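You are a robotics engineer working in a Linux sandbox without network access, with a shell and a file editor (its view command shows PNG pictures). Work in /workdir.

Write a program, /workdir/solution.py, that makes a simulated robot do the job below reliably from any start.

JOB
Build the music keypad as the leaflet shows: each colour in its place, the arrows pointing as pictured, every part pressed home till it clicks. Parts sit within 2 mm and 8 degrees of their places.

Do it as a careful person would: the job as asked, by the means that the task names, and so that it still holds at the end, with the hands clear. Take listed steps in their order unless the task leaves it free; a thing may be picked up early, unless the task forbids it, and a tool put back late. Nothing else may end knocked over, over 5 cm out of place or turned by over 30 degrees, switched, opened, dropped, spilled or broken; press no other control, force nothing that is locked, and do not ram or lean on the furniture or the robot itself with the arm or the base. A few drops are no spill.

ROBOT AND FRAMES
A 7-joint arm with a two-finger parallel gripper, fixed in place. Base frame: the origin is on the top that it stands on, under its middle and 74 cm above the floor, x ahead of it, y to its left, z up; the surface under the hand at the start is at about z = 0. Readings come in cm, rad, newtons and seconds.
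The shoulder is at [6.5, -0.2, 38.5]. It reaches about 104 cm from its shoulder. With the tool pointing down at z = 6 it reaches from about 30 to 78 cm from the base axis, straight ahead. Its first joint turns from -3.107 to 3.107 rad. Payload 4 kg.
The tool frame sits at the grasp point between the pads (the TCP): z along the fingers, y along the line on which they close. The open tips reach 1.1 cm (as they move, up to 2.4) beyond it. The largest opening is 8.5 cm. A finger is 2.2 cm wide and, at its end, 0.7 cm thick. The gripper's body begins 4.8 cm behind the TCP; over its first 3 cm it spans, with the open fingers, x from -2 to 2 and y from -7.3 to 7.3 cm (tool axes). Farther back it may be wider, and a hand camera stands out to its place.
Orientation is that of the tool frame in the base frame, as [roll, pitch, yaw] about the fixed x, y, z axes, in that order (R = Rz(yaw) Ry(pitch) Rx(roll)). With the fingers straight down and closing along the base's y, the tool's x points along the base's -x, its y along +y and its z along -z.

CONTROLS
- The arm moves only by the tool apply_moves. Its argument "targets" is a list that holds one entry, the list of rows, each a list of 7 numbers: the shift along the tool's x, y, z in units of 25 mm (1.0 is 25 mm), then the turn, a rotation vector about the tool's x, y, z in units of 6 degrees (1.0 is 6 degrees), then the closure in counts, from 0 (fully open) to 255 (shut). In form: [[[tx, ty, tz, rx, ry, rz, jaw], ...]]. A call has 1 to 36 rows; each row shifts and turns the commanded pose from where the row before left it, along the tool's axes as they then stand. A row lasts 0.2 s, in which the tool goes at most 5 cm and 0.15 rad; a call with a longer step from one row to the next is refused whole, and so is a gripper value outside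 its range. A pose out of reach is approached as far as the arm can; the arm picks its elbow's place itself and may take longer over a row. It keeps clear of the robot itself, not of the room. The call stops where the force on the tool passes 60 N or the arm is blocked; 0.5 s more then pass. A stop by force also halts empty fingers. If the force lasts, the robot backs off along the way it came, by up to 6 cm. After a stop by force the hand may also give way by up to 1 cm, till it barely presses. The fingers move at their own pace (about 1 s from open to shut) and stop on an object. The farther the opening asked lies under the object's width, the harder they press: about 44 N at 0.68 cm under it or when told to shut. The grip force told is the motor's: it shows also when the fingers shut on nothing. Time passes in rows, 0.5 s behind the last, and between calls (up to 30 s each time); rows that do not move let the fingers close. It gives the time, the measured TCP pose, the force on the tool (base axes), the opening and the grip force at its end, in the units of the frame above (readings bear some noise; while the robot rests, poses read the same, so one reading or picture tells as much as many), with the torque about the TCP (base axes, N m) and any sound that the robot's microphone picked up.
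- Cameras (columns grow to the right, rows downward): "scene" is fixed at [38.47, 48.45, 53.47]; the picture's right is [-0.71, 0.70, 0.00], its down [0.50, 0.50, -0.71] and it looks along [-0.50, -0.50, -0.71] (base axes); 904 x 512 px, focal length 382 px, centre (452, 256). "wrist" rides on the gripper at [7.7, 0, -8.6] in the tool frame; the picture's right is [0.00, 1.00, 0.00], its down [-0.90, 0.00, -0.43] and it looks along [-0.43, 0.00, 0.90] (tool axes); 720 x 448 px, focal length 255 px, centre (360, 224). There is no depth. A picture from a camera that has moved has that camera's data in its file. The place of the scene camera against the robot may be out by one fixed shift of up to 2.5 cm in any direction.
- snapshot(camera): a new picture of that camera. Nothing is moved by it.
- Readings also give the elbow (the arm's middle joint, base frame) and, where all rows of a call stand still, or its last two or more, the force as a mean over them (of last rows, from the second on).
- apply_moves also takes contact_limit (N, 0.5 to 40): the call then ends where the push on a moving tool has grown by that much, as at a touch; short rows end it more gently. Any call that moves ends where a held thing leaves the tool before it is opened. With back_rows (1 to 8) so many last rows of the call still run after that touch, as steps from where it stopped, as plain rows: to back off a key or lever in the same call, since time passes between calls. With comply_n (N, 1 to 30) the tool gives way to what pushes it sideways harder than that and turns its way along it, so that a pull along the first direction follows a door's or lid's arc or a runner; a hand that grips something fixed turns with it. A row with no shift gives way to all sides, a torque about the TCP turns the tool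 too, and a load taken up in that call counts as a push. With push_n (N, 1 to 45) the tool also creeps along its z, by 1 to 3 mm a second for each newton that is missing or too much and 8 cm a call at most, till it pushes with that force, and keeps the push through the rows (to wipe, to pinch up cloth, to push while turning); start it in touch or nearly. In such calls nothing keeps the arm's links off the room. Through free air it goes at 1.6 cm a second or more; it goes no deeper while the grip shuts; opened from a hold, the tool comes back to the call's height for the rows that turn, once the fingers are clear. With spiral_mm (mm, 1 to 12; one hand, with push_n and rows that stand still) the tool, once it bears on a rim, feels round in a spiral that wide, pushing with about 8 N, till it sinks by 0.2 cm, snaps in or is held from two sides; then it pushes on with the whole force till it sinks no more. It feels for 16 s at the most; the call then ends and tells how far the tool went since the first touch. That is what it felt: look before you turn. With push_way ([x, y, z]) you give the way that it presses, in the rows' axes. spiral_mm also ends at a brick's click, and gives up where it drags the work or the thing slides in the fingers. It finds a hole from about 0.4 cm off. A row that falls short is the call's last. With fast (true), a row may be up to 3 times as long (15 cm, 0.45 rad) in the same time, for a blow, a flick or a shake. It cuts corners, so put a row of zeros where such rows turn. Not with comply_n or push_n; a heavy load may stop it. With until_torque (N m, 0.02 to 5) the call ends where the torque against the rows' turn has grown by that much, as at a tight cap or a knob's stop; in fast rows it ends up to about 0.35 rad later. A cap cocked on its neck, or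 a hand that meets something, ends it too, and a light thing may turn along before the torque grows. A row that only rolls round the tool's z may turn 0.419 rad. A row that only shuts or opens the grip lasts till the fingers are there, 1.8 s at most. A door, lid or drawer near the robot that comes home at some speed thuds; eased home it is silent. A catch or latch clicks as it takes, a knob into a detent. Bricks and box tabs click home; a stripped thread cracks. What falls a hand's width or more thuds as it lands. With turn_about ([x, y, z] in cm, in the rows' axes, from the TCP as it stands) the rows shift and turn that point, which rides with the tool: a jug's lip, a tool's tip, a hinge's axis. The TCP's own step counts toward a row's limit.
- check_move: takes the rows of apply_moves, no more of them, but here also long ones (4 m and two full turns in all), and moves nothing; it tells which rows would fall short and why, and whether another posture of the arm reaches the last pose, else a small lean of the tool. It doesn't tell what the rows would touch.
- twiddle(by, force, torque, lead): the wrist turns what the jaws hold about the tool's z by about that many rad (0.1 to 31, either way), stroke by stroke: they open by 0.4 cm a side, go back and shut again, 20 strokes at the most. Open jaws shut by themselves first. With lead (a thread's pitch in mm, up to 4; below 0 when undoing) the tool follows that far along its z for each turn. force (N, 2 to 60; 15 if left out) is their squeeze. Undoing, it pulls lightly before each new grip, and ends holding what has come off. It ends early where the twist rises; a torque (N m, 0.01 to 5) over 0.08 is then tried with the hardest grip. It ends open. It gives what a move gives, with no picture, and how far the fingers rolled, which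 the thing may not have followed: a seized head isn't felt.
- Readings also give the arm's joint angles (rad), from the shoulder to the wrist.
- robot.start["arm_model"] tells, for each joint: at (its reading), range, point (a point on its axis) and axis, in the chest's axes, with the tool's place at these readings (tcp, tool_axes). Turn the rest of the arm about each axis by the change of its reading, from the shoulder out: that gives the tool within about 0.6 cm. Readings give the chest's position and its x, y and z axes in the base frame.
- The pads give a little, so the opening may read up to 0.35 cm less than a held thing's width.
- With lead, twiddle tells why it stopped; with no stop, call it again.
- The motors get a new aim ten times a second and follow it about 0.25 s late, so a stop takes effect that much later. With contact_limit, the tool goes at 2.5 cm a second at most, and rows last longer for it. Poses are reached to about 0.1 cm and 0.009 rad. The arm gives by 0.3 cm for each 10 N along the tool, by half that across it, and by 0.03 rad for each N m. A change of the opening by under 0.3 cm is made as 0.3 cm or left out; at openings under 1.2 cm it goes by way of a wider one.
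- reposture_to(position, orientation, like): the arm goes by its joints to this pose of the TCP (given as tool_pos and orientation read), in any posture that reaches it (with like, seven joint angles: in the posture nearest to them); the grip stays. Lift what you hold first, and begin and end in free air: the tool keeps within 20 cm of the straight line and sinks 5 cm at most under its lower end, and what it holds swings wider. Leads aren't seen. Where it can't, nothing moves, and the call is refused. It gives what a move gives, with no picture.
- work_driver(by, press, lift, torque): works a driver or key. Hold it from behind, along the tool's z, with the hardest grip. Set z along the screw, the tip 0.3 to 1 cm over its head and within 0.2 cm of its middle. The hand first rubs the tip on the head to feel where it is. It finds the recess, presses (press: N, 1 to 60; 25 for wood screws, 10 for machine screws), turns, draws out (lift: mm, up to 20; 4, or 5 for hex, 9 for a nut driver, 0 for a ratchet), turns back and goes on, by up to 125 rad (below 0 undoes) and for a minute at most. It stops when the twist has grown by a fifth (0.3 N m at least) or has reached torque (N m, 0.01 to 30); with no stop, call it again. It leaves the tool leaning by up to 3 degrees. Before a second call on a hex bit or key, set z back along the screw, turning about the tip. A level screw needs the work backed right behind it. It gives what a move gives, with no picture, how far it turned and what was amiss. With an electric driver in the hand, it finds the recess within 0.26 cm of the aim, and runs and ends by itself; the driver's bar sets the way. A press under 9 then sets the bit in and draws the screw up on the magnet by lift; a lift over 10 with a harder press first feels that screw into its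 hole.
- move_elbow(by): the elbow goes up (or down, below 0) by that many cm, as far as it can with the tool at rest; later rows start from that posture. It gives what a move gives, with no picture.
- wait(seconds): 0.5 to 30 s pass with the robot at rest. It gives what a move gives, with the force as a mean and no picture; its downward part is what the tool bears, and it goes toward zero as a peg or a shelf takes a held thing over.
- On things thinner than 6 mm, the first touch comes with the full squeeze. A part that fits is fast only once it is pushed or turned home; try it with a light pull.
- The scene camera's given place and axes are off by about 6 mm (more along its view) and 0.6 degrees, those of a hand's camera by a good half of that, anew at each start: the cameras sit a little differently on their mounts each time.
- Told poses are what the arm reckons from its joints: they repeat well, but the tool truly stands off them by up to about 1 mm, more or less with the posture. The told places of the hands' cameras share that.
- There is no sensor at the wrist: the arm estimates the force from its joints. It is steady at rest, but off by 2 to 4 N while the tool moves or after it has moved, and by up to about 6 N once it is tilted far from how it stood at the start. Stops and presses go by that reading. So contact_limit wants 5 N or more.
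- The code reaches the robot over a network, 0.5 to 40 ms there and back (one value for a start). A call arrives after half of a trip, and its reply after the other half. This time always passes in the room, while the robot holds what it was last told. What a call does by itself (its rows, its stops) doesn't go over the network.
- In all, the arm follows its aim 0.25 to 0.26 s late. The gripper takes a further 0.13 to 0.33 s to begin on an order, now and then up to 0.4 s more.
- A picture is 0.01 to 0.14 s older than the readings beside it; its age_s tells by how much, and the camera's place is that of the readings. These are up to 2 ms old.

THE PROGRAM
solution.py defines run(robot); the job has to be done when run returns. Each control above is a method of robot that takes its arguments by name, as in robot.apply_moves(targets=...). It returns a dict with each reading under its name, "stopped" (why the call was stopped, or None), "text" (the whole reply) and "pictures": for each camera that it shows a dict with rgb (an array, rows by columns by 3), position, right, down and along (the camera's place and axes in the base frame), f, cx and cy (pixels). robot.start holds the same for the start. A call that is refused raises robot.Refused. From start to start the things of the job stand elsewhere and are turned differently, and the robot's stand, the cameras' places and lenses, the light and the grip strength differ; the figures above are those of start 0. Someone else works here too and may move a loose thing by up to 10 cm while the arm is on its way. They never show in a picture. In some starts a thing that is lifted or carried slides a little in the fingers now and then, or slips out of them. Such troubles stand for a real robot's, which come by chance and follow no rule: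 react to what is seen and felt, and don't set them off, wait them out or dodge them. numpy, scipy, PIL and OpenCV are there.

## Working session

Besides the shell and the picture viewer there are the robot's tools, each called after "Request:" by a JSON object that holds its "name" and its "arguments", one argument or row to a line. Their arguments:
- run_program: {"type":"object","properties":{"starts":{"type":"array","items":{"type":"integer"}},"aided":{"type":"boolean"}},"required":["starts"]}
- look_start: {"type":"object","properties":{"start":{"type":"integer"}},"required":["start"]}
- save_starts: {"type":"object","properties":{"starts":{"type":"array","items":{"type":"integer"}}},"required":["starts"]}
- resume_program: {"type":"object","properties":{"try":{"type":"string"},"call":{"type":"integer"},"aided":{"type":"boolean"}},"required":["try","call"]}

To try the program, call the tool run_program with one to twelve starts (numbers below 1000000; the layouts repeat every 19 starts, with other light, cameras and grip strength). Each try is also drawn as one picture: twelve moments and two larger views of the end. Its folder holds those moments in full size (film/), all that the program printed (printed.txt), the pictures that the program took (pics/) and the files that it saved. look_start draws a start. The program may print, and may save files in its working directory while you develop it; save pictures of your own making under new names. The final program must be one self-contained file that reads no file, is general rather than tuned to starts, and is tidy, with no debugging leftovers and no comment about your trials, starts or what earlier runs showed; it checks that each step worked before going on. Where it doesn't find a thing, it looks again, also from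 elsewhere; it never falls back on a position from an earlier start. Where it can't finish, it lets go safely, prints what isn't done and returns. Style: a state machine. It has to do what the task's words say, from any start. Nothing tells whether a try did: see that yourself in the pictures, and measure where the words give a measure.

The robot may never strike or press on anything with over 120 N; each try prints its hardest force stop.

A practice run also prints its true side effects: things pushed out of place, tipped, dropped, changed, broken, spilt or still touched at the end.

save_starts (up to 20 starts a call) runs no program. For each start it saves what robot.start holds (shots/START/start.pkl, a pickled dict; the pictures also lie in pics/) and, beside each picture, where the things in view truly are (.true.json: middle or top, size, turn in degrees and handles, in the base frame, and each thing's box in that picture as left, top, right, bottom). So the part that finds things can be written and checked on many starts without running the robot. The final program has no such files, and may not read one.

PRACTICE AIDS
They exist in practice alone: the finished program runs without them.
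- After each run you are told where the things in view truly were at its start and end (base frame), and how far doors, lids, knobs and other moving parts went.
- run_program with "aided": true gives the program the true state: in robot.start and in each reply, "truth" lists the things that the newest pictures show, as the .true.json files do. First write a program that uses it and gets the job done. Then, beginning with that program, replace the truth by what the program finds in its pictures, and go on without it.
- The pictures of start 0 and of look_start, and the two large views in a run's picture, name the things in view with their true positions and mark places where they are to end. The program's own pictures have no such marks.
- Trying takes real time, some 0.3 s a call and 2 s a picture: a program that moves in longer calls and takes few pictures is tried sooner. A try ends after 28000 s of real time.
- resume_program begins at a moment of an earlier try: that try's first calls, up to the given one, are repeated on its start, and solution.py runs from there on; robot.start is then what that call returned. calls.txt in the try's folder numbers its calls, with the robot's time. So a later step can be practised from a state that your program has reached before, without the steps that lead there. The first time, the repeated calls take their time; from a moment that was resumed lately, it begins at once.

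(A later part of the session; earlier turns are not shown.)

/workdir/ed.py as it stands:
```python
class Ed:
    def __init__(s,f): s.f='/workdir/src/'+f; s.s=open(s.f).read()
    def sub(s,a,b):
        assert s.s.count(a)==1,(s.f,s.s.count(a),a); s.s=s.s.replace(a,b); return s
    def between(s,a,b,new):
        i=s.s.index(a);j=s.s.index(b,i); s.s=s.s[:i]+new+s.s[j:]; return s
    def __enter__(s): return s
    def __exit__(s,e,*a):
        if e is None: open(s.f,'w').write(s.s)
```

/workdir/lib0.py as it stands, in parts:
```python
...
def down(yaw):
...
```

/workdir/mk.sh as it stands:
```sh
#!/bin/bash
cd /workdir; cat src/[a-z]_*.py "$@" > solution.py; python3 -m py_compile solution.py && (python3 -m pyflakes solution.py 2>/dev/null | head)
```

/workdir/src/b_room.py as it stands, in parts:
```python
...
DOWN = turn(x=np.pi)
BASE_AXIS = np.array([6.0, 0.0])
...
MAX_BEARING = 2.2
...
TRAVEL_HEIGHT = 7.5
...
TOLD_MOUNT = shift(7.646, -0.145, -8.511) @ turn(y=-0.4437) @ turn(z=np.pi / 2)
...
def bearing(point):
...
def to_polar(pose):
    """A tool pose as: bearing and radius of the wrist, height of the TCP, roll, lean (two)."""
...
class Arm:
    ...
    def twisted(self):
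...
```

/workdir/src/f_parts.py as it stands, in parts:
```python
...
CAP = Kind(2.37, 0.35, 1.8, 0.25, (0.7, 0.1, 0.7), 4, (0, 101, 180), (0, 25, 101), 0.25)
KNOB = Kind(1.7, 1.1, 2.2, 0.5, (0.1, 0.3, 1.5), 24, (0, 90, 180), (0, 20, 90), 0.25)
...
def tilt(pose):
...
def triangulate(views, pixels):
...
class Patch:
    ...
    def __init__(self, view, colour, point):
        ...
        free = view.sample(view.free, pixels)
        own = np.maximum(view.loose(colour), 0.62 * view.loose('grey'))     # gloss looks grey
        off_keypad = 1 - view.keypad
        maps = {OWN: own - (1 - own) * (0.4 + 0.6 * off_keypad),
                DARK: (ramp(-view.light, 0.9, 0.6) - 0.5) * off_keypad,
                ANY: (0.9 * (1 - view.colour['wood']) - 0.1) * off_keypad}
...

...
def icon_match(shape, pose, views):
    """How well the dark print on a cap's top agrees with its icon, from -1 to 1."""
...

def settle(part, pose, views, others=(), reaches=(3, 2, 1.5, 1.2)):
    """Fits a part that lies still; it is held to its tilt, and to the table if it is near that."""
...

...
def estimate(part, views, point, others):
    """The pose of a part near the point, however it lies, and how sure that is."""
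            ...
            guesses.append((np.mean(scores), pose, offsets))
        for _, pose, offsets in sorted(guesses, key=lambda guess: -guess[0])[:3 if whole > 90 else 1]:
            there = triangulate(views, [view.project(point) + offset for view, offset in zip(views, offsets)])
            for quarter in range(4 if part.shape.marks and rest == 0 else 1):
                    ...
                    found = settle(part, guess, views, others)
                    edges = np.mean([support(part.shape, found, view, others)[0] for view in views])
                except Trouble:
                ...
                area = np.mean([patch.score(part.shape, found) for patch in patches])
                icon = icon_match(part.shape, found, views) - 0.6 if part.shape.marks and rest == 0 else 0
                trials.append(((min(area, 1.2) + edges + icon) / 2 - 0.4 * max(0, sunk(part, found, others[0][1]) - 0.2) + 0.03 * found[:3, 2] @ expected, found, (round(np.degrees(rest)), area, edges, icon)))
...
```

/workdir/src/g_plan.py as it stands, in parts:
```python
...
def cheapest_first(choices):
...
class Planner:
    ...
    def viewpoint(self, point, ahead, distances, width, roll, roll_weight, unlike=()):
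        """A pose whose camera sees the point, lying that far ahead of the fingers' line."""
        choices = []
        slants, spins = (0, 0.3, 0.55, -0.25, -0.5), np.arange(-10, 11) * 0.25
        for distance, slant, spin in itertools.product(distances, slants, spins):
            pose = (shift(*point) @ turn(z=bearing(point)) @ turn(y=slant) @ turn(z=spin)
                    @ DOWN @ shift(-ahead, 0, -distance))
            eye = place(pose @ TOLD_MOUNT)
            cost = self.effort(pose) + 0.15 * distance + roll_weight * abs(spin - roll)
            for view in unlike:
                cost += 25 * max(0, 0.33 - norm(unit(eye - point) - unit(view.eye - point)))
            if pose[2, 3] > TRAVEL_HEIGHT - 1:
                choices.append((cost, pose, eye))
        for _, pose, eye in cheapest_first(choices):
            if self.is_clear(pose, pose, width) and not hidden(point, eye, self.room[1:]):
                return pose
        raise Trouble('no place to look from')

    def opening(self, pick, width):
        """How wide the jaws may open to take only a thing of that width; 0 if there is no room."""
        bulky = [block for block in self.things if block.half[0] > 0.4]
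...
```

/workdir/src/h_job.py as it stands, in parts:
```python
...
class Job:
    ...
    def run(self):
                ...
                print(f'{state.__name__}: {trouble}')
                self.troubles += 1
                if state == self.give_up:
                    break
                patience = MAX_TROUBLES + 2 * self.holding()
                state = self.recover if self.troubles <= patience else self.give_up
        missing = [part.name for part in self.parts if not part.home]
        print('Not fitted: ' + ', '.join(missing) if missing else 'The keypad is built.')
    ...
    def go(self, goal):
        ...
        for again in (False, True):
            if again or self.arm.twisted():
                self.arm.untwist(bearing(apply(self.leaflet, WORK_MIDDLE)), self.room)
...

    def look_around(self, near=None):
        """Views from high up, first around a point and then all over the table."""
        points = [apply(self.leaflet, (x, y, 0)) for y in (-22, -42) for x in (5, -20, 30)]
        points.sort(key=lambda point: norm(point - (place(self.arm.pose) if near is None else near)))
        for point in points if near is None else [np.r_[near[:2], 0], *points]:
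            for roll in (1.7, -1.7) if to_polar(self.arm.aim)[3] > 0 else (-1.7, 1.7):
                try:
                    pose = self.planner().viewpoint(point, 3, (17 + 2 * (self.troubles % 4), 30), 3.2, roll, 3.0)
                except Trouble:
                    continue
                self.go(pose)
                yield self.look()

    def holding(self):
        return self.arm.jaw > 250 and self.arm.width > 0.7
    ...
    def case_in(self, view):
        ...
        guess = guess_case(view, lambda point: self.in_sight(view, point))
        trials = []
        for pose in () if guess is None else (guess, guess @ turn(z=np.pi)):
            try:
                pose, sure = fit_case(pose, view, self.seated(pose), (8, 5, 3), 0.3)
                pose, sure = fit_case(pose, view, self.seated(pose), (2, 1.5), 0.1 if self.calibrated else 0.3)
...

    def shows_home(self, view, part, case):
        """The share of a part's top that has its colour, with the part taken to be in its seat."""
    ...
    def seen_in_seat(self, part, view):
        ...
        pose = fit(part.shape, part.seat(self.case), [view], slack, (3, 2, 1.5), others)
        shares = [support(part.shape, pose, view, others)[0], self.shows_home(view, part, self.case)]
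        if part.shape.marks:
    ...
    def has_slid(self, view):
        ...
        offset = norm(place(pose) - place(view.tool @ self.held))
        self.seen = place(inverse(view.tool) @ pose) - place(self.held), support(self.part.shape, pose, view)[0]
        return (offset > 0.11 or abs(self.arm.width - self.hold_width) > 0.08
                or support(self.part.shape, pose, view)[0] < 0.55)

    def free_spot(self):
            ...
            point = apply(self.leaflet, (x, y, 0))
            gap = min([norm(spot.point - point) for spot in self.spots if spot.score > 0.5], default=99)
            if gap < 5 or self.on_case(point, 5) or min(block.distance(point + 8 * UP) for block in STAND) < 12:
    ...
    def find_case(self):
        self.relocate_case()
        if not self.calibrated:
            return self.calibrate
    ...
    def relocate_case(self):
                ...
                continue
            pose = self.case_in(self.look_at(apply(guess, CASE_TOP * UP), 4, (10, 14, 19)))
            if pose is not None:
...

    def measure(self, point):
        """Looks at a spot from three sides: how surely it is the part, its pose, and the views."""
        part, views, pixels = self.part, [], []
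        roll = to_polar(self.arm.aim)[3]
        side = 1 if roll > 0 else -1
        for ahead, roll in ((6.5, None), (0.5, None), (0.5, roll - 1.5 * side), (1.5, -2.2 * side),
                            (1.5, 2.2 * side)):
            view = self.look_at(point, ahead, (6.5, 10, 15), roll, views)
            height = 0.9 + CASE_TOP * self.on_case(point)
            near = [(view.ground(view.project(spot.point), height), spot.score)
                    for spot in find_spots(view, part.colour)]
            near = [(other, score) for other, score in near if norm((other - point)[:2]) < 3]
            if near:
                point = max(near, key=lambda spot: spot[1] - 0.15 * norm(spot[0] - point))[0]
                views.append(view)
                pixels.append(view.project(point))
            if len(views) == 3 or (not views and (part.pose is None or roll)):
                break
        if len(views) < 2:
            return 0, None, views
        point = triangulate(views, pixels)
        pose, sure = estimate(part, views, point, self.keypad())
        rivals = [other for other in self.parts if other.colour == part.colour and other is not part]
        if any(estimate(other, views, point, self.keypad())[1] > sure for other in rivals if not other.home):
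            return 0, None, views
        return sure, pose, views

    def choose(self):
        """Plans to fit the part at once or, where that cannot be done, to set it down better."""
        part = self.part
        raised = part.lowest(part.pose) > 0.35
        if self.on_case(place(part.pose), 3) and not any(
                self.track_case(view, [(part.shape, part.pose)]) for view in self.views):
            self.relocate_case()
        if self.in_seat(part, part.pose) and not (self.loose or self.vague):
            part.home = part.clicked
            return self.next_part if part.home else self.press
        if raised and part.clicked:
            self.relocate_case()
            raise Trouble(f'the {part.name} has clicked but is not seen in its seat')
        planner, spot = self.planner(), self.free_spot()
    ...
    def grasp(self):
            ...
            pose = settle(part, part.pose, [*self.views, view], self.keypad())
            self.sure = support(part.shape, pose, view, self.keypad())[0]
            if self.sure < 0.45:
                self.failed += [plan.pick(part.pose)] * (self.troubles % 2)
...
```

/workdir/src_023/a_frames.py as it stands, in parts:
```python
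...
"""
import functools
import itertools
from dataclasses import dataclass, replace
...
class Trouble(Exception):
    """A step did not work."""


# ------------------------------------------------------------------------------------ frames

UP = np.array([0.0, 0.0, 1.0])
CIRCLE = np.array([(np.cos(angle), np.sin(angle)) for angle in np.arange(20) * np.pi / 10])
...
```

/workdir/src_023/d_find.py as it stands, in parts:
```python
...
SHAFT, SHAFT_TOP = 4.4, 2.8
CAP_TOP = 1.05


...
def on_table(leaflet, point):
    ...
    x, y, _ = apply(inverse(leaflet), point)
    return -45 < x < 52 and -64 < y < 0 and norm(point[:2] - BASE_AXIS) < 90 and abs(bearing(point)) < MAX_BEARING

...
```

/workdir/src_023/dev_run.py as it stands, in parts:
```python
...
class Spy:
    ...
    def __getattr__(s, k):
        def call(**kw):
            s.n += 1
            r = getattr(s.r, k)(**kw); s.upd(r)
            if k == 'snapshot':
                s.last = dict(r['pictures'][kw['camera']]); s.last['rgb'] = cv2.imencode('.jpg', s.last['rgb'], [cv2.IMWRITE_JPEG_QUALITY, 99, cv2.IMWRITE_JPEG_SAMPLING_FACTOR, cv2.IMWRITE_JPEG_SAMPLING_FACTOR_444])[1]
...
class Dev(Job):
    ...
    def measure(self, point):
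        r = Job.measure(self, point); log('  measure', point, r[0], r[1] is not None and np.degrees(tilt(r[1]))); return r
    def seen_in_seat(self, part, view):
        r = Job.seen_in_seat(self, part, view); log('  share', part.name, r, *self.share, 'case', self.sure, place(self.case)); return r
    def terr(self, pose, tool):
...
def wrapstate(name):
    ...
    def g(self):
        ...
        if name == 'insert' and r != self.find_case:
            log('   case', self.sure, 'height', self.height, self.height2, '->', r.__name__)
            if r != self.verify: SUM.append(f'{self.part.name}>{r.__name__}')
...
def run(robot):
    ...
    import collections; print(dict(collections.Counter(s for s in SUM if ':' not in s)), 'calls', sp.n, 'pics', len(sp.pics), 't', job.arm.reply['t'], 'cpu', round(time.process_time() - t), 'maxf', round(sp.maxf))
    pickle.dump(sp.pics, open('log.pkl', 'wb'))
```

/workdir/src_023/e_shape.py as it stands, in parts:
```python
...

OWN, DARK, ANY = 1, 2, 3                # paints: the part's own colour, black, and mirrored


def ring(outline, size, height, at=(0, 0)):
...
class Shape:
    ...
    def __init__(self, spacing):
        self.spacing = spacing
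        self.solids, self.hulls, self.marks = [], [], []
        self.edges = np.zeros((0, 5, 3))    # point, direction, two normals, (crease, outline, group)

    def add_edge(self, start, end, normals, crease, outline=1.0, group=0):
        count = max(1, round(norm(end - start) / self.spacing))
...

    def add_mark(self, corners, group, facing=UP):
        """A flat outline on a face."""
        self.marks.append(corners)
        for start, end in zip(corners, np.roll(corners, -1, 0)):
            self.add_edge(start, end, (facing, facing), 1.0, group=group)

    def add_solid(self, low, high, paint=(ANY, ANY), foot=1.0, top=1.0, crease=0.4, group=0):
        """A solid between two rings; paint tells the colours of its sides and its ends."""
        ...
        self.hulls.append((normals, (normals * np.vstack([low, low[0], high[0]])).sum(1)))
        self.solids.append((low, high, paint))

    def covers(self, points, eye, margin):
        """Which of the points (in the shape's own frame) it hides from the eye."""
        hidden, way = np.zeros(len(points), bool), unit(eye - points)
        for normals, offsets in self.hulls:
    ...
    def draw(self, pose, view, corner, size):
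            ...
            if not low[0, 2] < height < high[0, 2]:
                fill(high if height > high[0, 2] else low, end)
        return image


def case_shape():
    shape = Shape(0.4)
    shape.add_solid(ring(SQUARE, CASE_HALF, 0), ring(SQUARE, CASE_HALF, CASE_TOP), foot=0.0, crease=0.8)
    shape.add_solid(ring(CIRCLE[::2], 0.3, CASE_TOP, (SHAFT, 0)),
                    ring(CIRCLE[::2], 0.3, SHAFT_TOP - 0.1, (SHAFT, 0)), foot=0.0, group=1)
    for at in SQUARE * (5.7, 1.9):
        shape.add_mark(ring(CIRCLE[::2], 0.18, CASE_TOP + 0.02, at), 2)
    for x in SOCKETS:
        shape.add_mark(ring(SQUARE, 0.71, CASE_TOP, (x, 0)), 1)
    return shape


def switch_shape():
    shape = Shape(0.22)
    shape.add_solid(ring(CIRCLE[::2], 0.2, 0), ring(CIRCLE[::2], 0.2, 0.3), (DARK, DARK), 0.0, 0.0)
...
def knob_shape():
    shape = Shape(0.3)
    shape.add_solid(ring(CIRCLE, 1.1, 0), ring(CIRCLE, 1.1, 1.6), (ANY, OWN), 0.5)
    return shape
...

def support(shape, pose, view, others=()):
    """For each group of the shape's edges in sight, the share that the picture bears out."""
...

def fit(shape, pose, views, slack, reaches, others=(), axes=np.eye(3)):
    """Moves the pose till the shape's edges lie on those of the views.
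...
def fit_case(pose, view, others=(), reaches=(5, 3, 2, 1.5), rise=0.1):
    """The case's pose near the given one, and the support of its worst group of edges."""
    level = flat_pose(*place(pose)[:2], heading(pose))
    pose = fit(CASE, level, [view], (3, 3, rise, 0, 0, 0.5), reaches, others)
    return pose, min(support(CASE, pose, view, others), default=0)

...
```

View /workdir/v/t13.png

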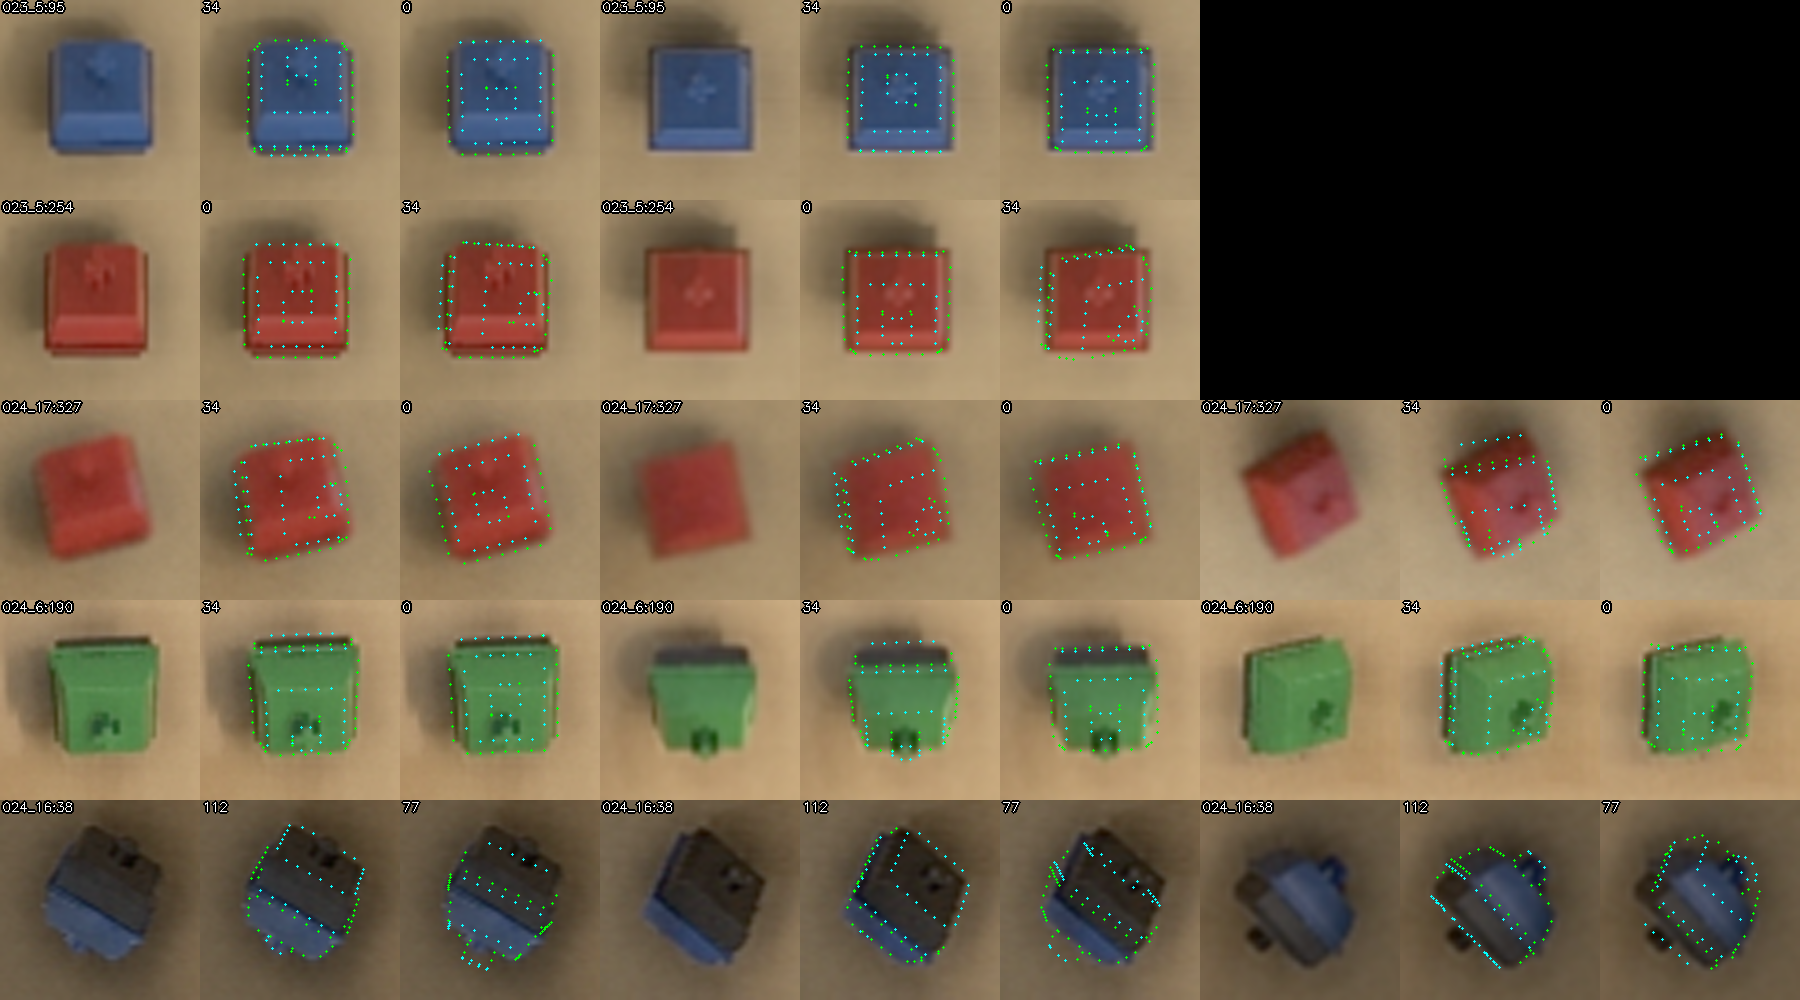

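```bash
cd /workdir && cat > /tmp/e.py <<'EOF'
from ed import Ed
with Ed('f_parts.py') as e:
    e.sub('''        maps = {OWN: own - (1 - own) * (0.4 + 0.6 * off_keypad),
                DARK: (ramp(-view.light, 0.9, 0.6) - 0.5) * off_keypad,''','''        black = np.max([ramp(-view.light, 0.9, 0.6), view.colour['dark'], view.colour['grey']], 0)
        maps = {OWN: own - (1 - own) * (0.4 + 0.6 * off_keypad),
                DARK: (black * (1 - 0.7 * view.colour[colour]) - 0.5) * off_keypad,''')
    e.sub('''        for _, pose, offsets in sorted(guesses, key=lambda guess: -guess[0])[:3 if whole > 90 else 1]:
''','''        first = np.argmax([guess[0] for guess in guesses])
        for middle in range(first, first + len(guesses), 12):       # the best of each quarter
            _, pose, offsets = max((guesses[k % len(guesses)] for k in range(middle - 4, middle + 5)),
                                   key=lambda guess: guess[0])
''')
EOF
PYTHONPATH=. python3 /tmp/e.py; time python3 t10.py "tl>5 and 'sw' in name" > o1.txt & python3 t10.py "tl<5 and 'sw' in name" > o2.txt; wait; cat o1.txt o2.txt
```

```text
    023_5 47 2 blue swi 112 0.07 | 0.67 112 0.58 0.79 0.00 | 0.40 77 0.32 0.46 0.00
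    023_5 63 2 blue swi 139 0.04 | 0.61 138 0.51 0.75 0.00 | 0.46 180 0.26 0.72 0.00
    023_5 79 2 blue swi 76 0.06 | 0.82 77 0.73 0.90 0.00 | 0.57 112 0.55 0.61 0.00
    023_5 95 2 blue swi 34 0.05 | 0.84 34 0.84 0.79 0.00 | 0.82 0 0.85 0.74 0.00
    023_5 142 3 red swit 139 0.08 | 0.65 138 0.56 0.78 0.00 | 0.45 112 0.34 0.59 0.00
    023_5 160 2 red swit 76 0.01 | 0.76 77 0.67 0.84 0.00 | 0.38 112 0.29 0.48 0.00
    023_5 176 2 red swit 34 0.05 | 0.91 34 0.88 0.89 0.00 | 0.71 0 0.67 0.69 0.00
BAD 023_5 193 2 red swit 90 0.5 | 0.52 34 0.60 0.41 0.00 | 0.51 0 0.61 0.43 0.00
    023_5 222 2 red swit 112 0.08 | 0.66 112 0.54 0.80 0.00 | 0.36 77 0.21 0.50 0.00
    023_5 238 2 red swit 76 0.02 | 0.79 77 0.70 0.85 0.00 | 0.52 112 0.46 0.61 0.00
BAD 023_5 254 2 red swit 34 0.1 | 0.78 0 0.78 0.73 0.00 | 0.77 34 0.74 0.75 0.00
BAD 023_5 286 3 red swit 21 0.09 | 0.85 0 0.93 0.71 0.00 | 0.84 34 0.91 0.71 0.00
    023_5 371 2 yellow s 112 0.03 | 0.60 112 0.58 0.63 0.00 | 0.48 77 0.44 0.50 0.00
    023_5 387 2 yellow s 76 0.09 | 0.85 77 0.87 0.82 0.00 | 0.60 34 0.53 0.62 0.00
    023_5 403 2 yellow s 34 0.06 | 0.87 34 0.89 0.81 0.00 | 0.83 0 0.87 0.74 0.00
    023_5 465 3 green sw 112 0.18 | 0.53 112 0.37 0.70 0.00 | 0.43 77 0.39 0.46 0.00
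    023_5 490 2 green sw 34 0.05 | 0.87 34 0.86 0.82 0.00 | 0.73 0 0.71 0.69 0.00
    021_3 93 2 red swit 112 0.03 | 0.73 112 0.65 0.83 0.00 | 0.37 77 0.31 0.42 0.00
    021_3 109 2 red swit 76 0.06 | 0.74 77 0.60 0.86 0.00 | 0.56 112 0.45 0.69 0.00
    021_3 125 2 red swit 34 0.06 | 0.80 34 0.81 0.74 0.00 | 0.79 0 0.81 0.72 0.00
('024_17', 159) red switch unseen
    024_17 223 3 red swit 112 0.14 | 0.52 112 0.45 0.61 0.00 | 0.31 77 0.19 0.42 0.00
    024_17 242 3 red swit 112 0.1 | 0.48 112 0.33 0.64 0.00 | 0.24 138 0.09 0.44 0.00
    024_17 291 3 red swit 112 0.16 | 0.57 112 0.51 0.66 0.00 | 0.33 138 0.17 0.54 0.00
    024_17 309 3 red swit 76 0.04 | 0.58 77 0.45 0.70 0.00 | 0.35 34 0.21 0.44 0.00
    024_17 327 3 red swit 34 0.14 | 0.76 34 0.75 0.72 0.00 | 0.71 34 0.76 0.60 0.00
    024_6 148 2 green sw 112 0.07 | 0.66 112 0.56 0.79 0.00 | 0.48 138 0.30 0.71 0.00
    024_6 172 3 green sw 76 0.09 | 0.76 77 0.75 0.75 0.00 | 0.40 112 0.33 0.49 0.00
    024_6 190 3 green sw 34 0.08 | 0.86 34 0.90 0.78 0.00 | 0.73 0 0.75 0.66 0.00
    024_16 38 3 blue swi 112 0.1 | 0.66 112 0.58 0.76 0.00 | 0.40 77 0.36 0.43 0.00
    024_16 56 3 blue swi 76 0.1 | 0.81 77 0.82 0.79 0.00 | 0.41 112 0.37 0.48 0.00
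    024_16 74 3 blue swi 34 0.12 | 0.91 34 0.98 0.79 0.00 | 0.77 0 0.80 0.67 0.00
    021_3 78 3 red swit 0 0.01 | 0.81 0 0.73 0.83 0.00 | 0.73 34 0.75 0.67 0.00
    024_17 41 3 blue swi 0 0.14 | 0.81 0 0.83 0.73 0.00 | 0.72 34 0.90 0.48 0.00
    024_17 422 3 red swit 0 0.11 | 0.77 0 0.75 0.73 0.00 | 0.69 34 0.75 0.58 0.00
    024_17 491 3 yellow s 0 0.05 | 0.78 0 0.87 0.63 0.00 | 0.69 34 0.81 0.53 0.00
    024_17 581 3 green sw 0 0.11 | 0.76 0 0.77 0.70 0.00 | 0.69 34 0.75 0.58 0.00
    024_2 30 3 blue swi 0 0.11 | 0.86 0 0.93 0.74 0.00 | 0.78 34 0.95 0.56 0.00
    024_2 65 3 red swit 0 0.11 | 0.76 0 0.77 0.69 0.00 | 0.68 34 0.80 0.51 0.00
    024_2 139 3 yellow s 0 0.08 | 0.81 0 0.91 0.65 0.00 | 0.73 34 0.86 0.54 0.00
    024_2 173 3 green sw 0 0.07 | 0.80 0 0.83 0.70 0.00 | 0.72 34 0.79 0.60 0.00
    024_18 30 3 blue swi 0 0.09 | 0.89 0 0.93 0.78 0.00 | 0.78 34 0.93 0.59 0.00
    024_18 64 3 red swit 0 0.06 | 0.78 0 0.76 0.75 0.00 | 0.71 34 0.76 0.60 0.00
    024_18 109 3 yellow s 0 0.06 | 0.56 0 0.42 0.65 0.00 | 0.54 34 0.44 0.60 0.00
    024_18 162 3 green sw 0 0.11 | 0.81 0 0.81 0.75 0.00 | 0.75 34 0.78 0.68 0.00
    024_6 34 3 blue swi 0 0.09 | 0.88 0 0.89 0.81 0.00 | 0.79 34 0.95 0.59 0.00
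    024_6 67 3 red swit 0 0.08 | 0.81 0 0.76 0.81 0.00 | 0.73 34 0.79 0.61 0.00
    024_6 101 3 yellow s 0 0.07 | 0.87 0 0.90 0.78 0.00 | 0.77 34 0.85 0.64 0.00
    024_6 134 3 green sw 0 0.02 | 0.83 0 0.83 0.77 0.00 | 0.76 34 0.82 0.64 0.00
    024_16 30 3 blue swi 0 0.05 | 0.88 0 0.94 0.76 0.00 | 0.80 34 0.90 0.66 0.00
    024_16 107 3 red swit 0 0.08 | 0.84 0 0.79 0.83 0.00 | 0.73 34 0.77 0.64 0.00
    024_16 141 3 yellow s 0 0.06 | 0.88 0 0.91 0.79 0.00 | 0.80 34 0.87 0.67 0.00
    024_16 176 3 green sw 0 0.06 | 0.89 0 0.88 0.85 0.00 | 0.77 34 0.83 0.65 0.00
    024_13 41 3 blue swi 0 0.03 | 0.88 0 0.91 0.80 0.00 | 0.83 34 0.92 0.69 0.00
    024_13 74 3 red swit 0 0.03 | 0.88 0 0.85 0.86 0.00 | 0.77 34 0.82 0.67 0.00
    024_13 108 3 yellow s 0 0.04 | 0.89 0 0.92 0.79 0.00 | 0.80 34 0.89 0.66 0.00
    024_13 148 3 green sw 0 0.05 | 0.84 0 0.87 0.75 0.00 | 0.80 34 0.87 0.68 0.00
real	0m59.964s
user	0m57.313s
sys	0m0.269s
```

```bash
cd /workdir && sed -n '/^seek #1[0-9][0-9] yellow/,/^carry #1[0-9][0-9] yellow/p' runs/024_start18/log.txt | cut -c1-150 | head -30; sed -n '/^insert #116/,/^seek/p' runs/024_start17/log.txt | cut -c1-150 | head -12; grep -B8 -A4 "not gripped" runs/024_start6/log.txt | cut -c1-150;  python3 t9.py 024_start18 109-128 265-266 369
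```

```text
seek #107 yellow switch t 136.7
  measure [16.12 13.05  0.9 ] 0.57 0.0
  sure 0.57 [16.24 13.06 -0.01] tilt 0.0 [ 0.04 -0.04 -0.01] ([16.2, 13.1, 0.9], 0)
choose #114 yellow switch t 148.6
  pick [ 0.66 31.73  2.84 -0.25  0.13  0.51] to [ 0.52 63.43  2.85  0.   -0.    0.52] MOVE 2.86
grasp #114 yellow switch t 148.6
  w 1.55 held [0.85 0.   2.77] sure 0.7
set_down #120 yellow switch t 159.9
     #123 [47.61, 23.9, 2.83] [-0.3, -0.8, 0.8] 1.55 touch
seek #126 yellow switch t 169.5
  measure [47.05 23.58  0.91] 0.83 0.0
  sure 0.83 [47.06 23.61 -0.02] tilt 0.0 [ 0.06  0.11 -0.02] ([47.0, 23.5, 0.9], 0)
choose #133 yellow switch t 179.3
  pick [ 0.52 47.81  2.96 -0.01 -0.    0.  ] to [ 0.74 43.32  3.89 -0.5  -0.    0.  ] FIT 2.86
grasp #133 yellow switch t 179.3
  w 1.55 held [-0.49  0.    2.97] sure 0.7
carry #139 yellow switch t 189.8
insert #116 blue switch t 164.8
  inhand True [ 0.03 -0.02  0.  ] 0.24 w 1.55 1.52 true [0.12 0.05 0.56] 0
     #119 [58.28, 42.57, 4.17] [-1.6, 1.5, 3.7] 1.52 touch
     #120 [58.33, 42.6, 4.16] [-2.3, 1.7, 7.4] 1.52 
     #121 [58.36, 42.62, 4.17] [-3.8, 0.4, 12.0] 1.52 
   case 0.52 height 0.26 0.26 -> verify
verify #124 blue switch t 173.3
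find_case #126 blue switch t 174.8
seek #130 blue switch t 178.4
verify #130 yellow switch t 172.6
  share yellow switch True [0.82 1.  ] [-0.01 -0.01  0.02] case 0.87 [ 33.99 -22.07   0.01]
seek #132 green switch t 174.3
  measure [  6.8  -36.15   0.9 ] 0.83 0.0
  sure 0.83 [  6.78 -36.11  -0.01] tilt 0.0 [-0.02 -0.01 -0.01] ([6.8, -36.1, 0.9], 0)
choose #138 green switch t 182.2
  pick [-1.54 36.47  2.97  0.64 -0.   -0.  ] to [-0.7  37.32  3.89 -0.61 -0.    0.  ] FIT 2.86
grasp #138 green switch t 182.2
  TROUBLE the green switch was not gripped well 0.81 ([1.5, -32.9, 0.7], 112)
recover #146 green switch t 193.5
seek #146 green switch t 193.5
  measure [  6.79 -36.12   0.9 ] 0 False
  measure [  1.4  -32.88   0.9 ] 0.58 110.74
109 seek [16.2, 13.1, 0.9] 0 [([16.2, 13.1, 0.9], 1.0)]
112 seek [16.2, 13.1, 0.9] 0 [([16.2, 13.1, 0.9], 1.0)]
114 seek [16.2, 13.1, 0.9] 0 [([16.3, 13.5, 0.9], 0.65)]
116 grasp [16.2, 13.1, 0.9] 0 [([16.2, 13.1, 0.9], 1.0)]
128 seek [47.0, 23.5, 0.9] 0 [([47.1, 23.6, 0.9], 1.0)]
266 insert [35.8, 28.5, 5.1] 3 [([33.0, 28.0, 0.9], 0.38)]
369 insert [42.1, 30.1, 5.5] 0 [([41.1, 30.0, 0.9], 0.11), ([42.2, 28.3, 0.9], 0.09)]
```

View /workdir/v/t9.png

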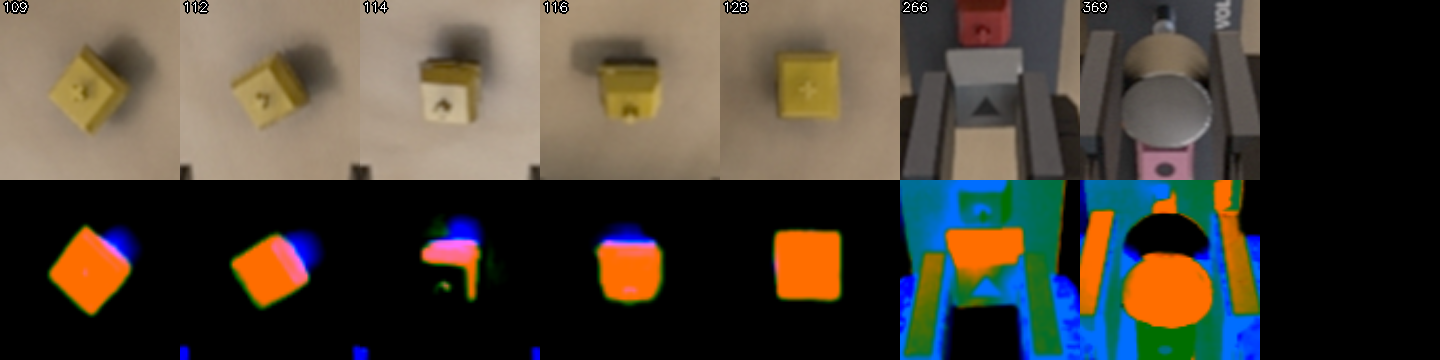

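```bash
cd /workdir && grep -c reposture runs/024_*/calls.txt; cat > /tmp/e.py <<'EOF'
from ed import Ed
with Ed('a_frames.py') as e:
    e.sub('''    """A step did not work."""
''','''    """A step did not work."""


class NoView(Trouble):
    """The camera cannot be brought to where it sees a point."""
''')
with Ed('d_find.py') as e:
    e.sub('''    return -45 < x < 52 and -64 < y < 0 and norm(point[:2] - BASE_AXIS) < 90 and abs(bearing(point)) < MAX_BEARING''',
'''    in_reach = norm(point[:2] - BASE_AXIS) < 99 and abs(bearing(point)) < MAX_BEARING
    return -45 < x < 52 and -64 < y < 0 and in_reach''')
    e.sub("CAP_TOP = 1.05\n","CAP_TOP, KNOB_TOP = 1.05, 1.6\n")
with Ed('e_shape.py') as e:
    e.sub("OWN, DARK, ANY = 1, 2, 3                # paints: the part's own colour, black, and mirrored\n",
"OWN, DARK, ANY = 1, 2, 3                # paints: the part's own colour, black, and mirrored\nBODY, PRINT, FAINT = 0, 1, 2            # groups of edges\n")
    e.sub('''        self.solids, self.hulls, self.marks = [], [], []''','''        self.solids, self.hulls, self.marks, self.mirrors = [], [], [], []''')
    e.sub("crease, outline=1.0, group=0):","crease, outline, group):")
    e.sub('''    def add_mark(self, corners, group, facing=UP):
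        """A flat outline on a face."""''','''    def add_mark(self, corners, group=PRINT):
        """A flat outline on a top face."""''')
    e.sub("(facing, facing), 1.0, group=group)","(UP, UP), 1.0, 1.0, group)")
    e.sub("paint=(ANY, ANY), foot=1.0, top=1.0, crease=0.4, group=0):","paint, foot=1.0, top=1.0, crease=0.4, group=BODY):")
    e.sub('''        self.solids.append((low, high, paint))
''','''        self.solids.append((low, high, paint))
        if paint == (ANY, ANY):
            faces = np.stack([low, low[after], high[after], high], axis=1)
            self.mirrors += zip([*faces, low, high], normals)
''')
    e.sub('''                fill(high if height > high[0, 2] else low, end)
''','''                fill(high if height > high[0, 2] else low, end)
        sight = unit(place(pose) - view.eye) @ pose[:3, :3]
        for face, normal in self.mirrors:       # grey where they mirror what is above the table
            if sight @ normal < 0 and (sight - 2 * (sight @ normal) * normal) @ pose[2, :3] > 0.1:
                fill(face, OWN)
''')
    e.between('def case_shape():','def switch_shape','''def case_shape():
    shape = Shape(0.4)
    body = [ring(SQUARE, CASE_HALF, z) for z in (0, CASE_TOP)]
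    shaft = [ring(CIRCLE[::2], 0.3, z, (SHAFT, 0)) for z in (CASE_TOP, SHAFT_TOP - 0.1)]
    shape.add_solid(*body, (DARK, DARK), foot=0.0, crease=0.8)
    shape.add_solid(*shaft, (ANY, ANY), foot=0.0, group=FAINT)
    for screw in SQUARE * (5.7, 1.9):
        shape.add_mark(ring(CIRCLE[::2], 0.18, CASE_TOP + 0.02, screw))
    for x in SOCKETS:
        shape.add_mark(ring(SQUARE, 0.71, CASE_TOP, (x, 0)), FAINT)
    return shape


''')
    e.sub("ring(CIRCLE, 1.1, 1.6), (ANY, OWN), 0.5)","ring(CIRCLE, 1.1, KNOB_TOP), (ANY, ANY), 0.5)")
    e.between('def support(','def fit(','''def support(shape, pose, view, others=(), group=BODY):
    """The share of a group of the shape's edges in sight that the picture bears out."""
    match = match_edges(shape, pose, view, 1.5, others)
    edges, _, _, weight, clear = match
    met = clear * np.exp(-0.5 * (misses(view, pose, match) / 0.7) ** 2)
    chosen = edges[:, 4, 2] == group
    return np.average(met, weights=weight * chosen) if chosen.sum() >= 8 else 0.0


''')
    e.sub('''and the support of its worst group of edges."""''','''and whether its outline and screws are there."""''')
    e.sub('''    return pose, min(support(CASE, pose, view, others), default=0)''','''    outline, screws = (support(CASE, pose, view, others, group) for group in (BODY, PRINT))
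    fit_case.seen = outline, screws
    return pose, outline > 0.58 and screws > 0.38''')
with Ed('f_parts.py') as e:
    e.sub('''        own = np.maximum(view.loose(colour), 0.62 * view.loose('grey'))     # gloss looks grey
''','''        gloss = np.maximum(view.loose('grey'), ramp(view.light, 0.2, 0.15) * (1 - view.keypad))
        own = np.maximum(view.loose(colour), 0.62 * gloss)
''')
    e.sub('''def settle(part''','''def bore_match(pose, views):
    """Above 0 where the views show a bore in the knob's lower end and none in its upper end."""
    votes = []
    for view in views:
        facing = unit(view.eye - place(pose)) @ pose[:3, 2]
        rings = [ring(CIRCLE, radius, KNOB_TOP * (facing > 0)) for radius in (0.15, 0.7)]
        middle, rim = view.sample(view.light, view.project(apply(pose, rings)))
        bore = ramp(np.median(rim) - middle.mean(), 0.25, 0.3)
        votes.append(np.clip(2 * facing, -1, 1) * (0.5 - bore))
    return np.mean(votes)


def marks_match(part, pose, views):
    """What the icon or the bore says for a pose (above 0) or against it."""
    if part.kind is KNOB:
        return bore_match(pose, views) - 0.4
    upright_cap = part.kind is CAP and tilt(pose) < 0.5
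    return icon_match(part.shape, pose, views) - 0.6 if upright_cap else 0


def settle(part''')
    e.sub("support(part.shape, found, view, others)[0]","support(part.shape, found, view, others)")
    e.sub("icon = icon_match(part.shape, found, views) - 0.6 if part.shape.marks and rest == 0 else 0","icon = marks_match(part, found, views)")
with Ed('g_plan.py') as e:
    e.between('        choices = []\n        slants, spins','    def opening(','''        choices = []
        leans = [(slant, 0) for slant in (0, 0.3, 0.55, -0.25, -0.5)] + [(0, 0.4)] * (len(unlike) > 1)
        spread = 0.7 if len(unlike) > 1 else 0.33
        for distance, (slant, dip), spin in itertools.product(distances, leans, np.arange(-10, 11) / 4):
            pose = (shift(*point) @ turn(z=bearing(point)) @ turn(y=slant) @ turn(z=spin)
                    @ turn(y=dip) @ DOWN @ shift(-ahead, 0, -distance))
            eye = place(pose @ TOLD_MOUNT)
            cost = self.effort(pose) + 0.15 * distance + roll_weight * abs(spin - roll)
            for view in unlike:
                cost += 8 * max(0, 1 - norm(unit(eye - point) - unit(view.eye - point)) / spread)
            if pose[2, 3] > TRAVEL_HEIGHT - 1:
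                choices.append((cost, pose, eye))
        for _, pose, eye in cheapest_first(choices):
            if self.is_clear(pose, pose, width, self.things) and not hidden(point, eye, self.room[1:]):
                return pose
        raise NoView('no place to look from')

''')
with Ed('h_job.py') as e:
    e.between('''                if state == self.give_up:''','''        missing = [''','''                state = None if state == self.give_up else self.recover
            if state and self.troubles > MAX_TROUBLES + 2 * self.holding():
                state = self.give_up
''')
    e.sub("if again or self.arm.twisted():","if again or (self.arm.twisted() and self.held is None):")
    e.between('    def look_around(','    def holding(','''    def look_around(self, near=None):
        """Views of the surroundings of a point, low ones first, and then of the whole table."""
        points = [apply(self.leaflet, (x, y, 0)) for y in (-22, -42) for x in (5, -20, 30)]
        points.sort(key=lambda point: norm(point - (place(self.arm.pose) if near is None else near)))
        high = (17 + 2 * (self.troubles % 4), 30)
        looks = [] if near is None else [(near * (1, 1, 0), distances) for distances in ((7.6, 12), high)]
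        for point, distances in looks + [(point, high) for point in points]:
            for roll in (1.7, -1.7) if to_polar(self.arm.aim)[3] > 0 else (-1.7, 1.7):
                with contextlib.suppress(NoView):
                    yield self.look_at(point, distances[0] / 6, distances, roll)

''')
    e.between('''                pose, sure = fit_case(pose, view, self.seated(pose), (8, 5, 3), 0.3)''','''    def shows_home''','''                pose, _ = fit_case(pose, view, self.seated(pose), (8, 5, 3), 0.3)
                pose, seen = fit_case(pose, view, self.seated(pose), (2, 1.5), rise)
                sockets = support(CASE, pose, view, self.seated(pose), FAINT)
                parts = sum(self.shows_home(view, part, pose) for part in self.parts if part.home)
                trials += [(sockets + parts, pose)] * bool(seen)
        sure, pose = max(trials, key=lambda trial: trial[0], default=(0, None))
        return pose if sure > 0.3 else None

    def track_case(self, view, nearer):
        """Measures the case anew.  Tells whether it is still about where it was."""
        try:
            pose, seen = fit_case(self.case, view, self.seated() + nearer)
        except Trouble:
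            return False
        if seen:
            self.case = pose
        return seen

''')
    e.sub('''        trials = []
        for pose in () if guess is None else (guess, guess @ turn(z=np.pi)):
            try:
''','''        trials, rise = [], 0.1 if self.calibrated else 0.3
        for pose in () if guess is None else (guess, guess @ turn(z=np.pi)):
            with contextlib.suppress(Trouble):
''')
    e.sub("[support(part.shape, pose, view, others)[0], self","[support(part.shape, pose, view, others), self")
    e.sub("- place(self.held), support(self.part.shape, pose, view)[0]","- place(self.held), support(self.part.shape, pose, view)")
    e.sub("offset > 0.11","offset > 0.14")
    e.sub("support(self.part.shape, pose, view)[0] < 0.55","support(self.part.shape, pose, view) < 0.43")
    e.sub("for spot in self.spots if spot.score > 0.5], default=99)","for spot in self.spots if self.is_neighbour(spot)], default=99)")
    e.sub('''        self.relocate_case()
        if not self.calibrated:''','''        self.troubles += 1
        self.relocate_case()
        if not self.calibrated:''')
    e.sub('''            pose = self.case_in(self.look_at(apply(guess, CASE_TOP * UP), 4, (10, 14, 19)))''','''            distances = (10, 14, 19) if self.held is None else (6, 10, 14)
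            pose = self.case_in(self.look_at(apply(guess, CASE_TOP * UP), 4, distances))''')
    e.between('    def measure(self, point):','    def choose(self):','''    def measure(self, point):
        """Looks at a spot from several sides: how surely it is the part, its pose, and the views.

        Two views do for a part that stands untouched; any other is also seen from low down.
        """
        part, looked, views, pixels = self.part, [], [], []
        sure, pose = 0, None
        for ahead in (6.5, 0.5, 0.5, 0.5, 0.5):
            try:
                view = self.look_at(point, ahead, (6.5, 10, 15), unlike=looked)
            except NoView:
                continue
            looked.append(view)
            height = 0.9 + CASE_TOP * self.on_case(point)
            near = [(view.ground(view.project(spot.point), height), spot.score)
                    for spot in find_spots(view, part.colour)]
            near = [(other, score) for other, score in near if norm((other - point)[:2]) < 3]
            if not near:
                if views or (len(looked) == 1 and part.pose is not None):
                    continue
                break
            point = max(near, key=lambda spot: spot[1] - 0.15 * norm(spot[0] - point))[0]
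            views.append(view)
            pixels.append(view.project(point))
            if len(views) > 1:
                sure, pose = self.identify(views, triangulate(views, pixels))
                untouched = part.pose is None and sure > 0.6 and tilt(pose) < 0.1
                if untouched or sure < 0.2 or len(views) == 4:
                    break
        return sure, pose, views

    def identify(self, views, point):
        """How surely the thing at the point is the part and not another of its colour; its pose."""
        pose, sure = estimate(self.part, views, point, self.keypad())
        for other in self.parts:
            if other.colour == self.part.colour and other is not self.part and not other.home:
                if estimate(other, views, point, self.keypad())[1] > sure:
                    return 0, None
        return sure, pose

''')
    e.sub("self.sure = support(part.shape, pose, view, self.keypad())[0]\n            if self.sure < 0.45:","self.sure = support(part.shape, pose, view, self.keypad())\n            if self.sure < 0.4:")
with Ed('a_frames.py') as e:
    e.sub("import functools\n","import contextlib\nimport functools\n")
with Ed('dev_run.py') as e:
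    e.sub("*self.share, 'case', self.sure,","*self.share, 'case', np.array(fit_case.seen),")
    e.sub("log('   case', self.sure,","log('   case', np.array(fit_case.seen),")
    e.sub("log('  measure', point, r[0], r[1] is not None and np.degrees(tilt(r[1])))","log('  measure', point, r[0], len(r[2]), r[1] is not None and np.degrees(tilt(r[1])), *([x[0] for x in estimate.trials if x[1] is not None and x[1][:3, 2] @ r[1][:3, 2] < 0.95][:1] if r[1] is not None else []))")
    e.sub("pickle.dump(sp.pics,","pickle.dump(sp.pics[:330],")
    e.sub("            s.n += 1\n","            s.n += 1\n            if s.n > 1300: raise RuntimeError('too many calls')\n")
EOF
PYTHONPATH=. python3 /tmp/e.py && ./mk.sh src/dev_run.py; python3 t10.py "name=='knob'" > o1.txt & python3 t10.py "name[:3] in ('yel','whi')" > o2.txt; wait; cat o1.txt o2.txt
```

```text
runs/024_start13/calls.txt:1
runs/024_start16/calls.txt:1
runs/024_start17/calls.txt:1
runs/024_start18/calls.txt:1
runs/024_start2/calls.txt:1
runs/024_start6/calls.txt:1
    024_2 2732 3 knob 0 0.16 | 0.83 0 0.88 0.62 0.10 | 0.51 90 0.85 0.31 -0.14
    024_2 2747 3 knob 86 0.11 | 0.53 90 0.75 0.58 -0.29 | 0.41 90 0.75 0.55 -0.48
    024_2 2838 3 knob 86 0.15 | 0.55 90 0.79 0.56 -0.25 | 0.40 0 0.32 0.35 0.08
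    024_2 2884 2 knob 86 0.11 | 0.50 90 0.74 0.53 -0.26 | 0.43 90 0.74 0.60 -0.48
    024_2 2895 3 knob 86 0.14 | 0.63 90 0.80 0.73 -0.26 | 0.51 90 0.80 0.68 -0.47
    024_2 2916 3 knob 86 0.14 | 0.58 90 0.77 0.60 -0.21 | 0.44 0 0.32 0.40 0.10
    024_2 2922 3 knob 86 0.12 | 0.59 90 0.76 0.62 -0.19 | 0.40 90 0.63 0.35 -0.19
    024_2 2928 3 knob 86 0.1 | 0.59 90 0.73 0.62 -0.18 | 0.40 90 0.67 0.29 -0.16
    024_2 2934 3 knob 86 0.13 | 0.58 90 0.76 0.61 -0.21 | 0.40 90 0.76 0.59 -0.55
    024_2 2940 3 knob 86 0.09 | 0.62 90 0.74 0.67 -0.18 | 0.40 90 0.74 0.63 -0.58
    024_2 2946 3 knob 86 0.12 | 0.62 90 0.77 0.66 -0.19 | 0.41 90 0.67 0.36 -0.20
    024_18 357 3 knob 0 0.07 | 0.90 0 0.94 0.69 0.10 | 0.50 90 0.87 0.34 -0.21
    024_6 315 3 knob 0 0.08 | 0.91 0 0.90 0.76 0.10 | 0.60 90 0.86 0.42 -0.08
    024_16 311 3 knob 0 0.09 | 0.93 0 0.91 0.80 0.10 | 0.58 90 0.85 0.44 -0.14
    024_13 292 3 knob 0 0.03 | 0.94 0 0.92 0.80 0.10 | 0.55 90 0.86 0.39 -0.14
    023_5 371 2 yellow s 112 0.03 | 0.60 112 0.58 0.63 0.00 | 0.48 77 0.44 0.50 0.00
    023_5 387 2 yellow s 76 0.09 | 0.85 77 0.87 0.82 0.00 | 0.60 34 0.53 0.62 0.00
    023_5 403 2 yellow s 34 0.06 | 0.87 34 0.89 0.81 0.00 | 0.83 0 0.87 0.74 0.00
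    024_17 491 3 yellow s 0 0.05 | 0.78 0 0.87 0.63 0.00 | 0.69 34 0.81 0.53 0.00
    024_17 660 3 white ca 0 0.14 | 0.98 0 0.87 0.69 0.34 | 0.56 180 0.70 0.48 0.00
    024_2 139 3 yellow s 0 0.08 | 0.81 0 0.91 0.65 0.00 | 0.73 34 0.86 0.54 0.00
    024_2 2582 3 white ca 0 0.18 | 1.01 0 0.87 0.75 0.34 | 0.64 180 0.78 0.56 0.00
    024_18 109 3 yellow s 0 0.06 | 0.58 0 0.45 0.65 0.00 | 0.56 34 0.47 0.60 0.00
    024_18 232 3 white ca 0 0.07 | 1.03 0 0.85 0.80 0.35 | 0.53 101 0.67 0.40 0.00
    024_6 101 3 yellow s 0 0.07 | 0.87 0 0.90 0.78 0.00 | 0.77 34 0.85 0.64 0.00
    024_6 246 3 white ca 0 0.03 | 1.07 0 0.86 0.86 0.37 | 0.56 101 0.70 0.42 0.00
    024_16 141 3 yellow s 0 0.06 | 0.88 0 0.91 0.79 0.00 | 0.80 34 0.87 0.67 0.00
    024_16 239 3 white ca 0 0.07 | 1.05 0 0.86 0.82 0.37 | 0.63 101 0.74 0.53 0.00
    024_13 108 3 yellow s 0 0.04 | 0.89 0 0.92 0.79 0.00 | 0.80 34 0.89 0.66 0.00
    024_13 205 3 white ca 0 0.06 | 1.06 0 0.86 0.85 0.36 | 0.60 101 0.72 0.50 0.00
```

```bash
cd /workdir && cat > /tmp/e.py <<'EOF'
from ed import Ed
with Ed('f_parts.py') as e:
    e.sub('''    votes = []
    for view in views:
        facing = unit(view.eye - place(pose)) @ pose[:3, 2]
''','''    votes, weights = 0, 0.2
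    for view in views:
        facing = unit(view.eye - place(pose)) @ pose[:3, 2]
''')
    e.sub('''        votes.append(np.clip(2 * facing, -1, 1) * (0.5 - bore))
    return np.mean(votes)''','''        weight = ramp(abs(facing), 0.3, 0.4)
        votes, weights = votes + weight * np.sign(facing) * (0.5 - bore), weights + weight
    return votes / weights''')
EOF
PYTHONPATH=. python3 /tmp/e.py && ./mk.sh src/dev_run.py; python3 t10.py "name=='knob' and run=='024_2'"
```

```text
    024_2 2732 3 knob 0 0.16 | 0.82 0 0.88 0.62 0.07 | 0.60 90 0.83 0.38 -0.01
    024_2 2747 3 knob 86 0.11 | 0.66 90 0.75 0.58 -0.02 | 0.50 90 0.67 0.34 0.00
    024_2 2838 3 knob 86 0.15 | 0.67 90 0.79 0.56 0.00 | 0.50 90 0.69 0.31 0.01
    024_2 2884 2 knob 86 0.11 | 0.53 90 0.74 0.53 -0.20 | 0.45 90 0.57 0.34 -0.00
    024_2 2895 3 knob 86 0.14 | 0.68 90 0.80 0.73 -0.16 | 0.52 90 0.68 0.34 0.03
    024_2 2916 3 knob 86 0.14 | 0.69 90 0.77 0.60 0.01 | 0.51 90 0.68 0.33 0.01
    024_2 2922 3 knob 86 0.12 | 0.70 90 0.76 0.62 0.02 | 0.50 90 0.63 0.35 0.02
    024_2 2928 3 knob 86 0.1 | 0.68 90 0.73 0.62 0.01 | 0.49 90 0.67 0.29 0.02
    024_2 2934 3 knob 86 0.13 | 0.67 90 0.76 0.61 -0.02 | 0.49 90 0.61 0.35 0.01
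    024_2 2940 3 knob 86 0.09 | 0.71 90 0.74 0.67 0.01 | 0.49 90 0.66 0.31 0.01
    024_2 2946 3 knob 86 0.12 | 0.72 90 0.77 0.66 0.02 | 0.52 90 0.67 0.36 0.01
```

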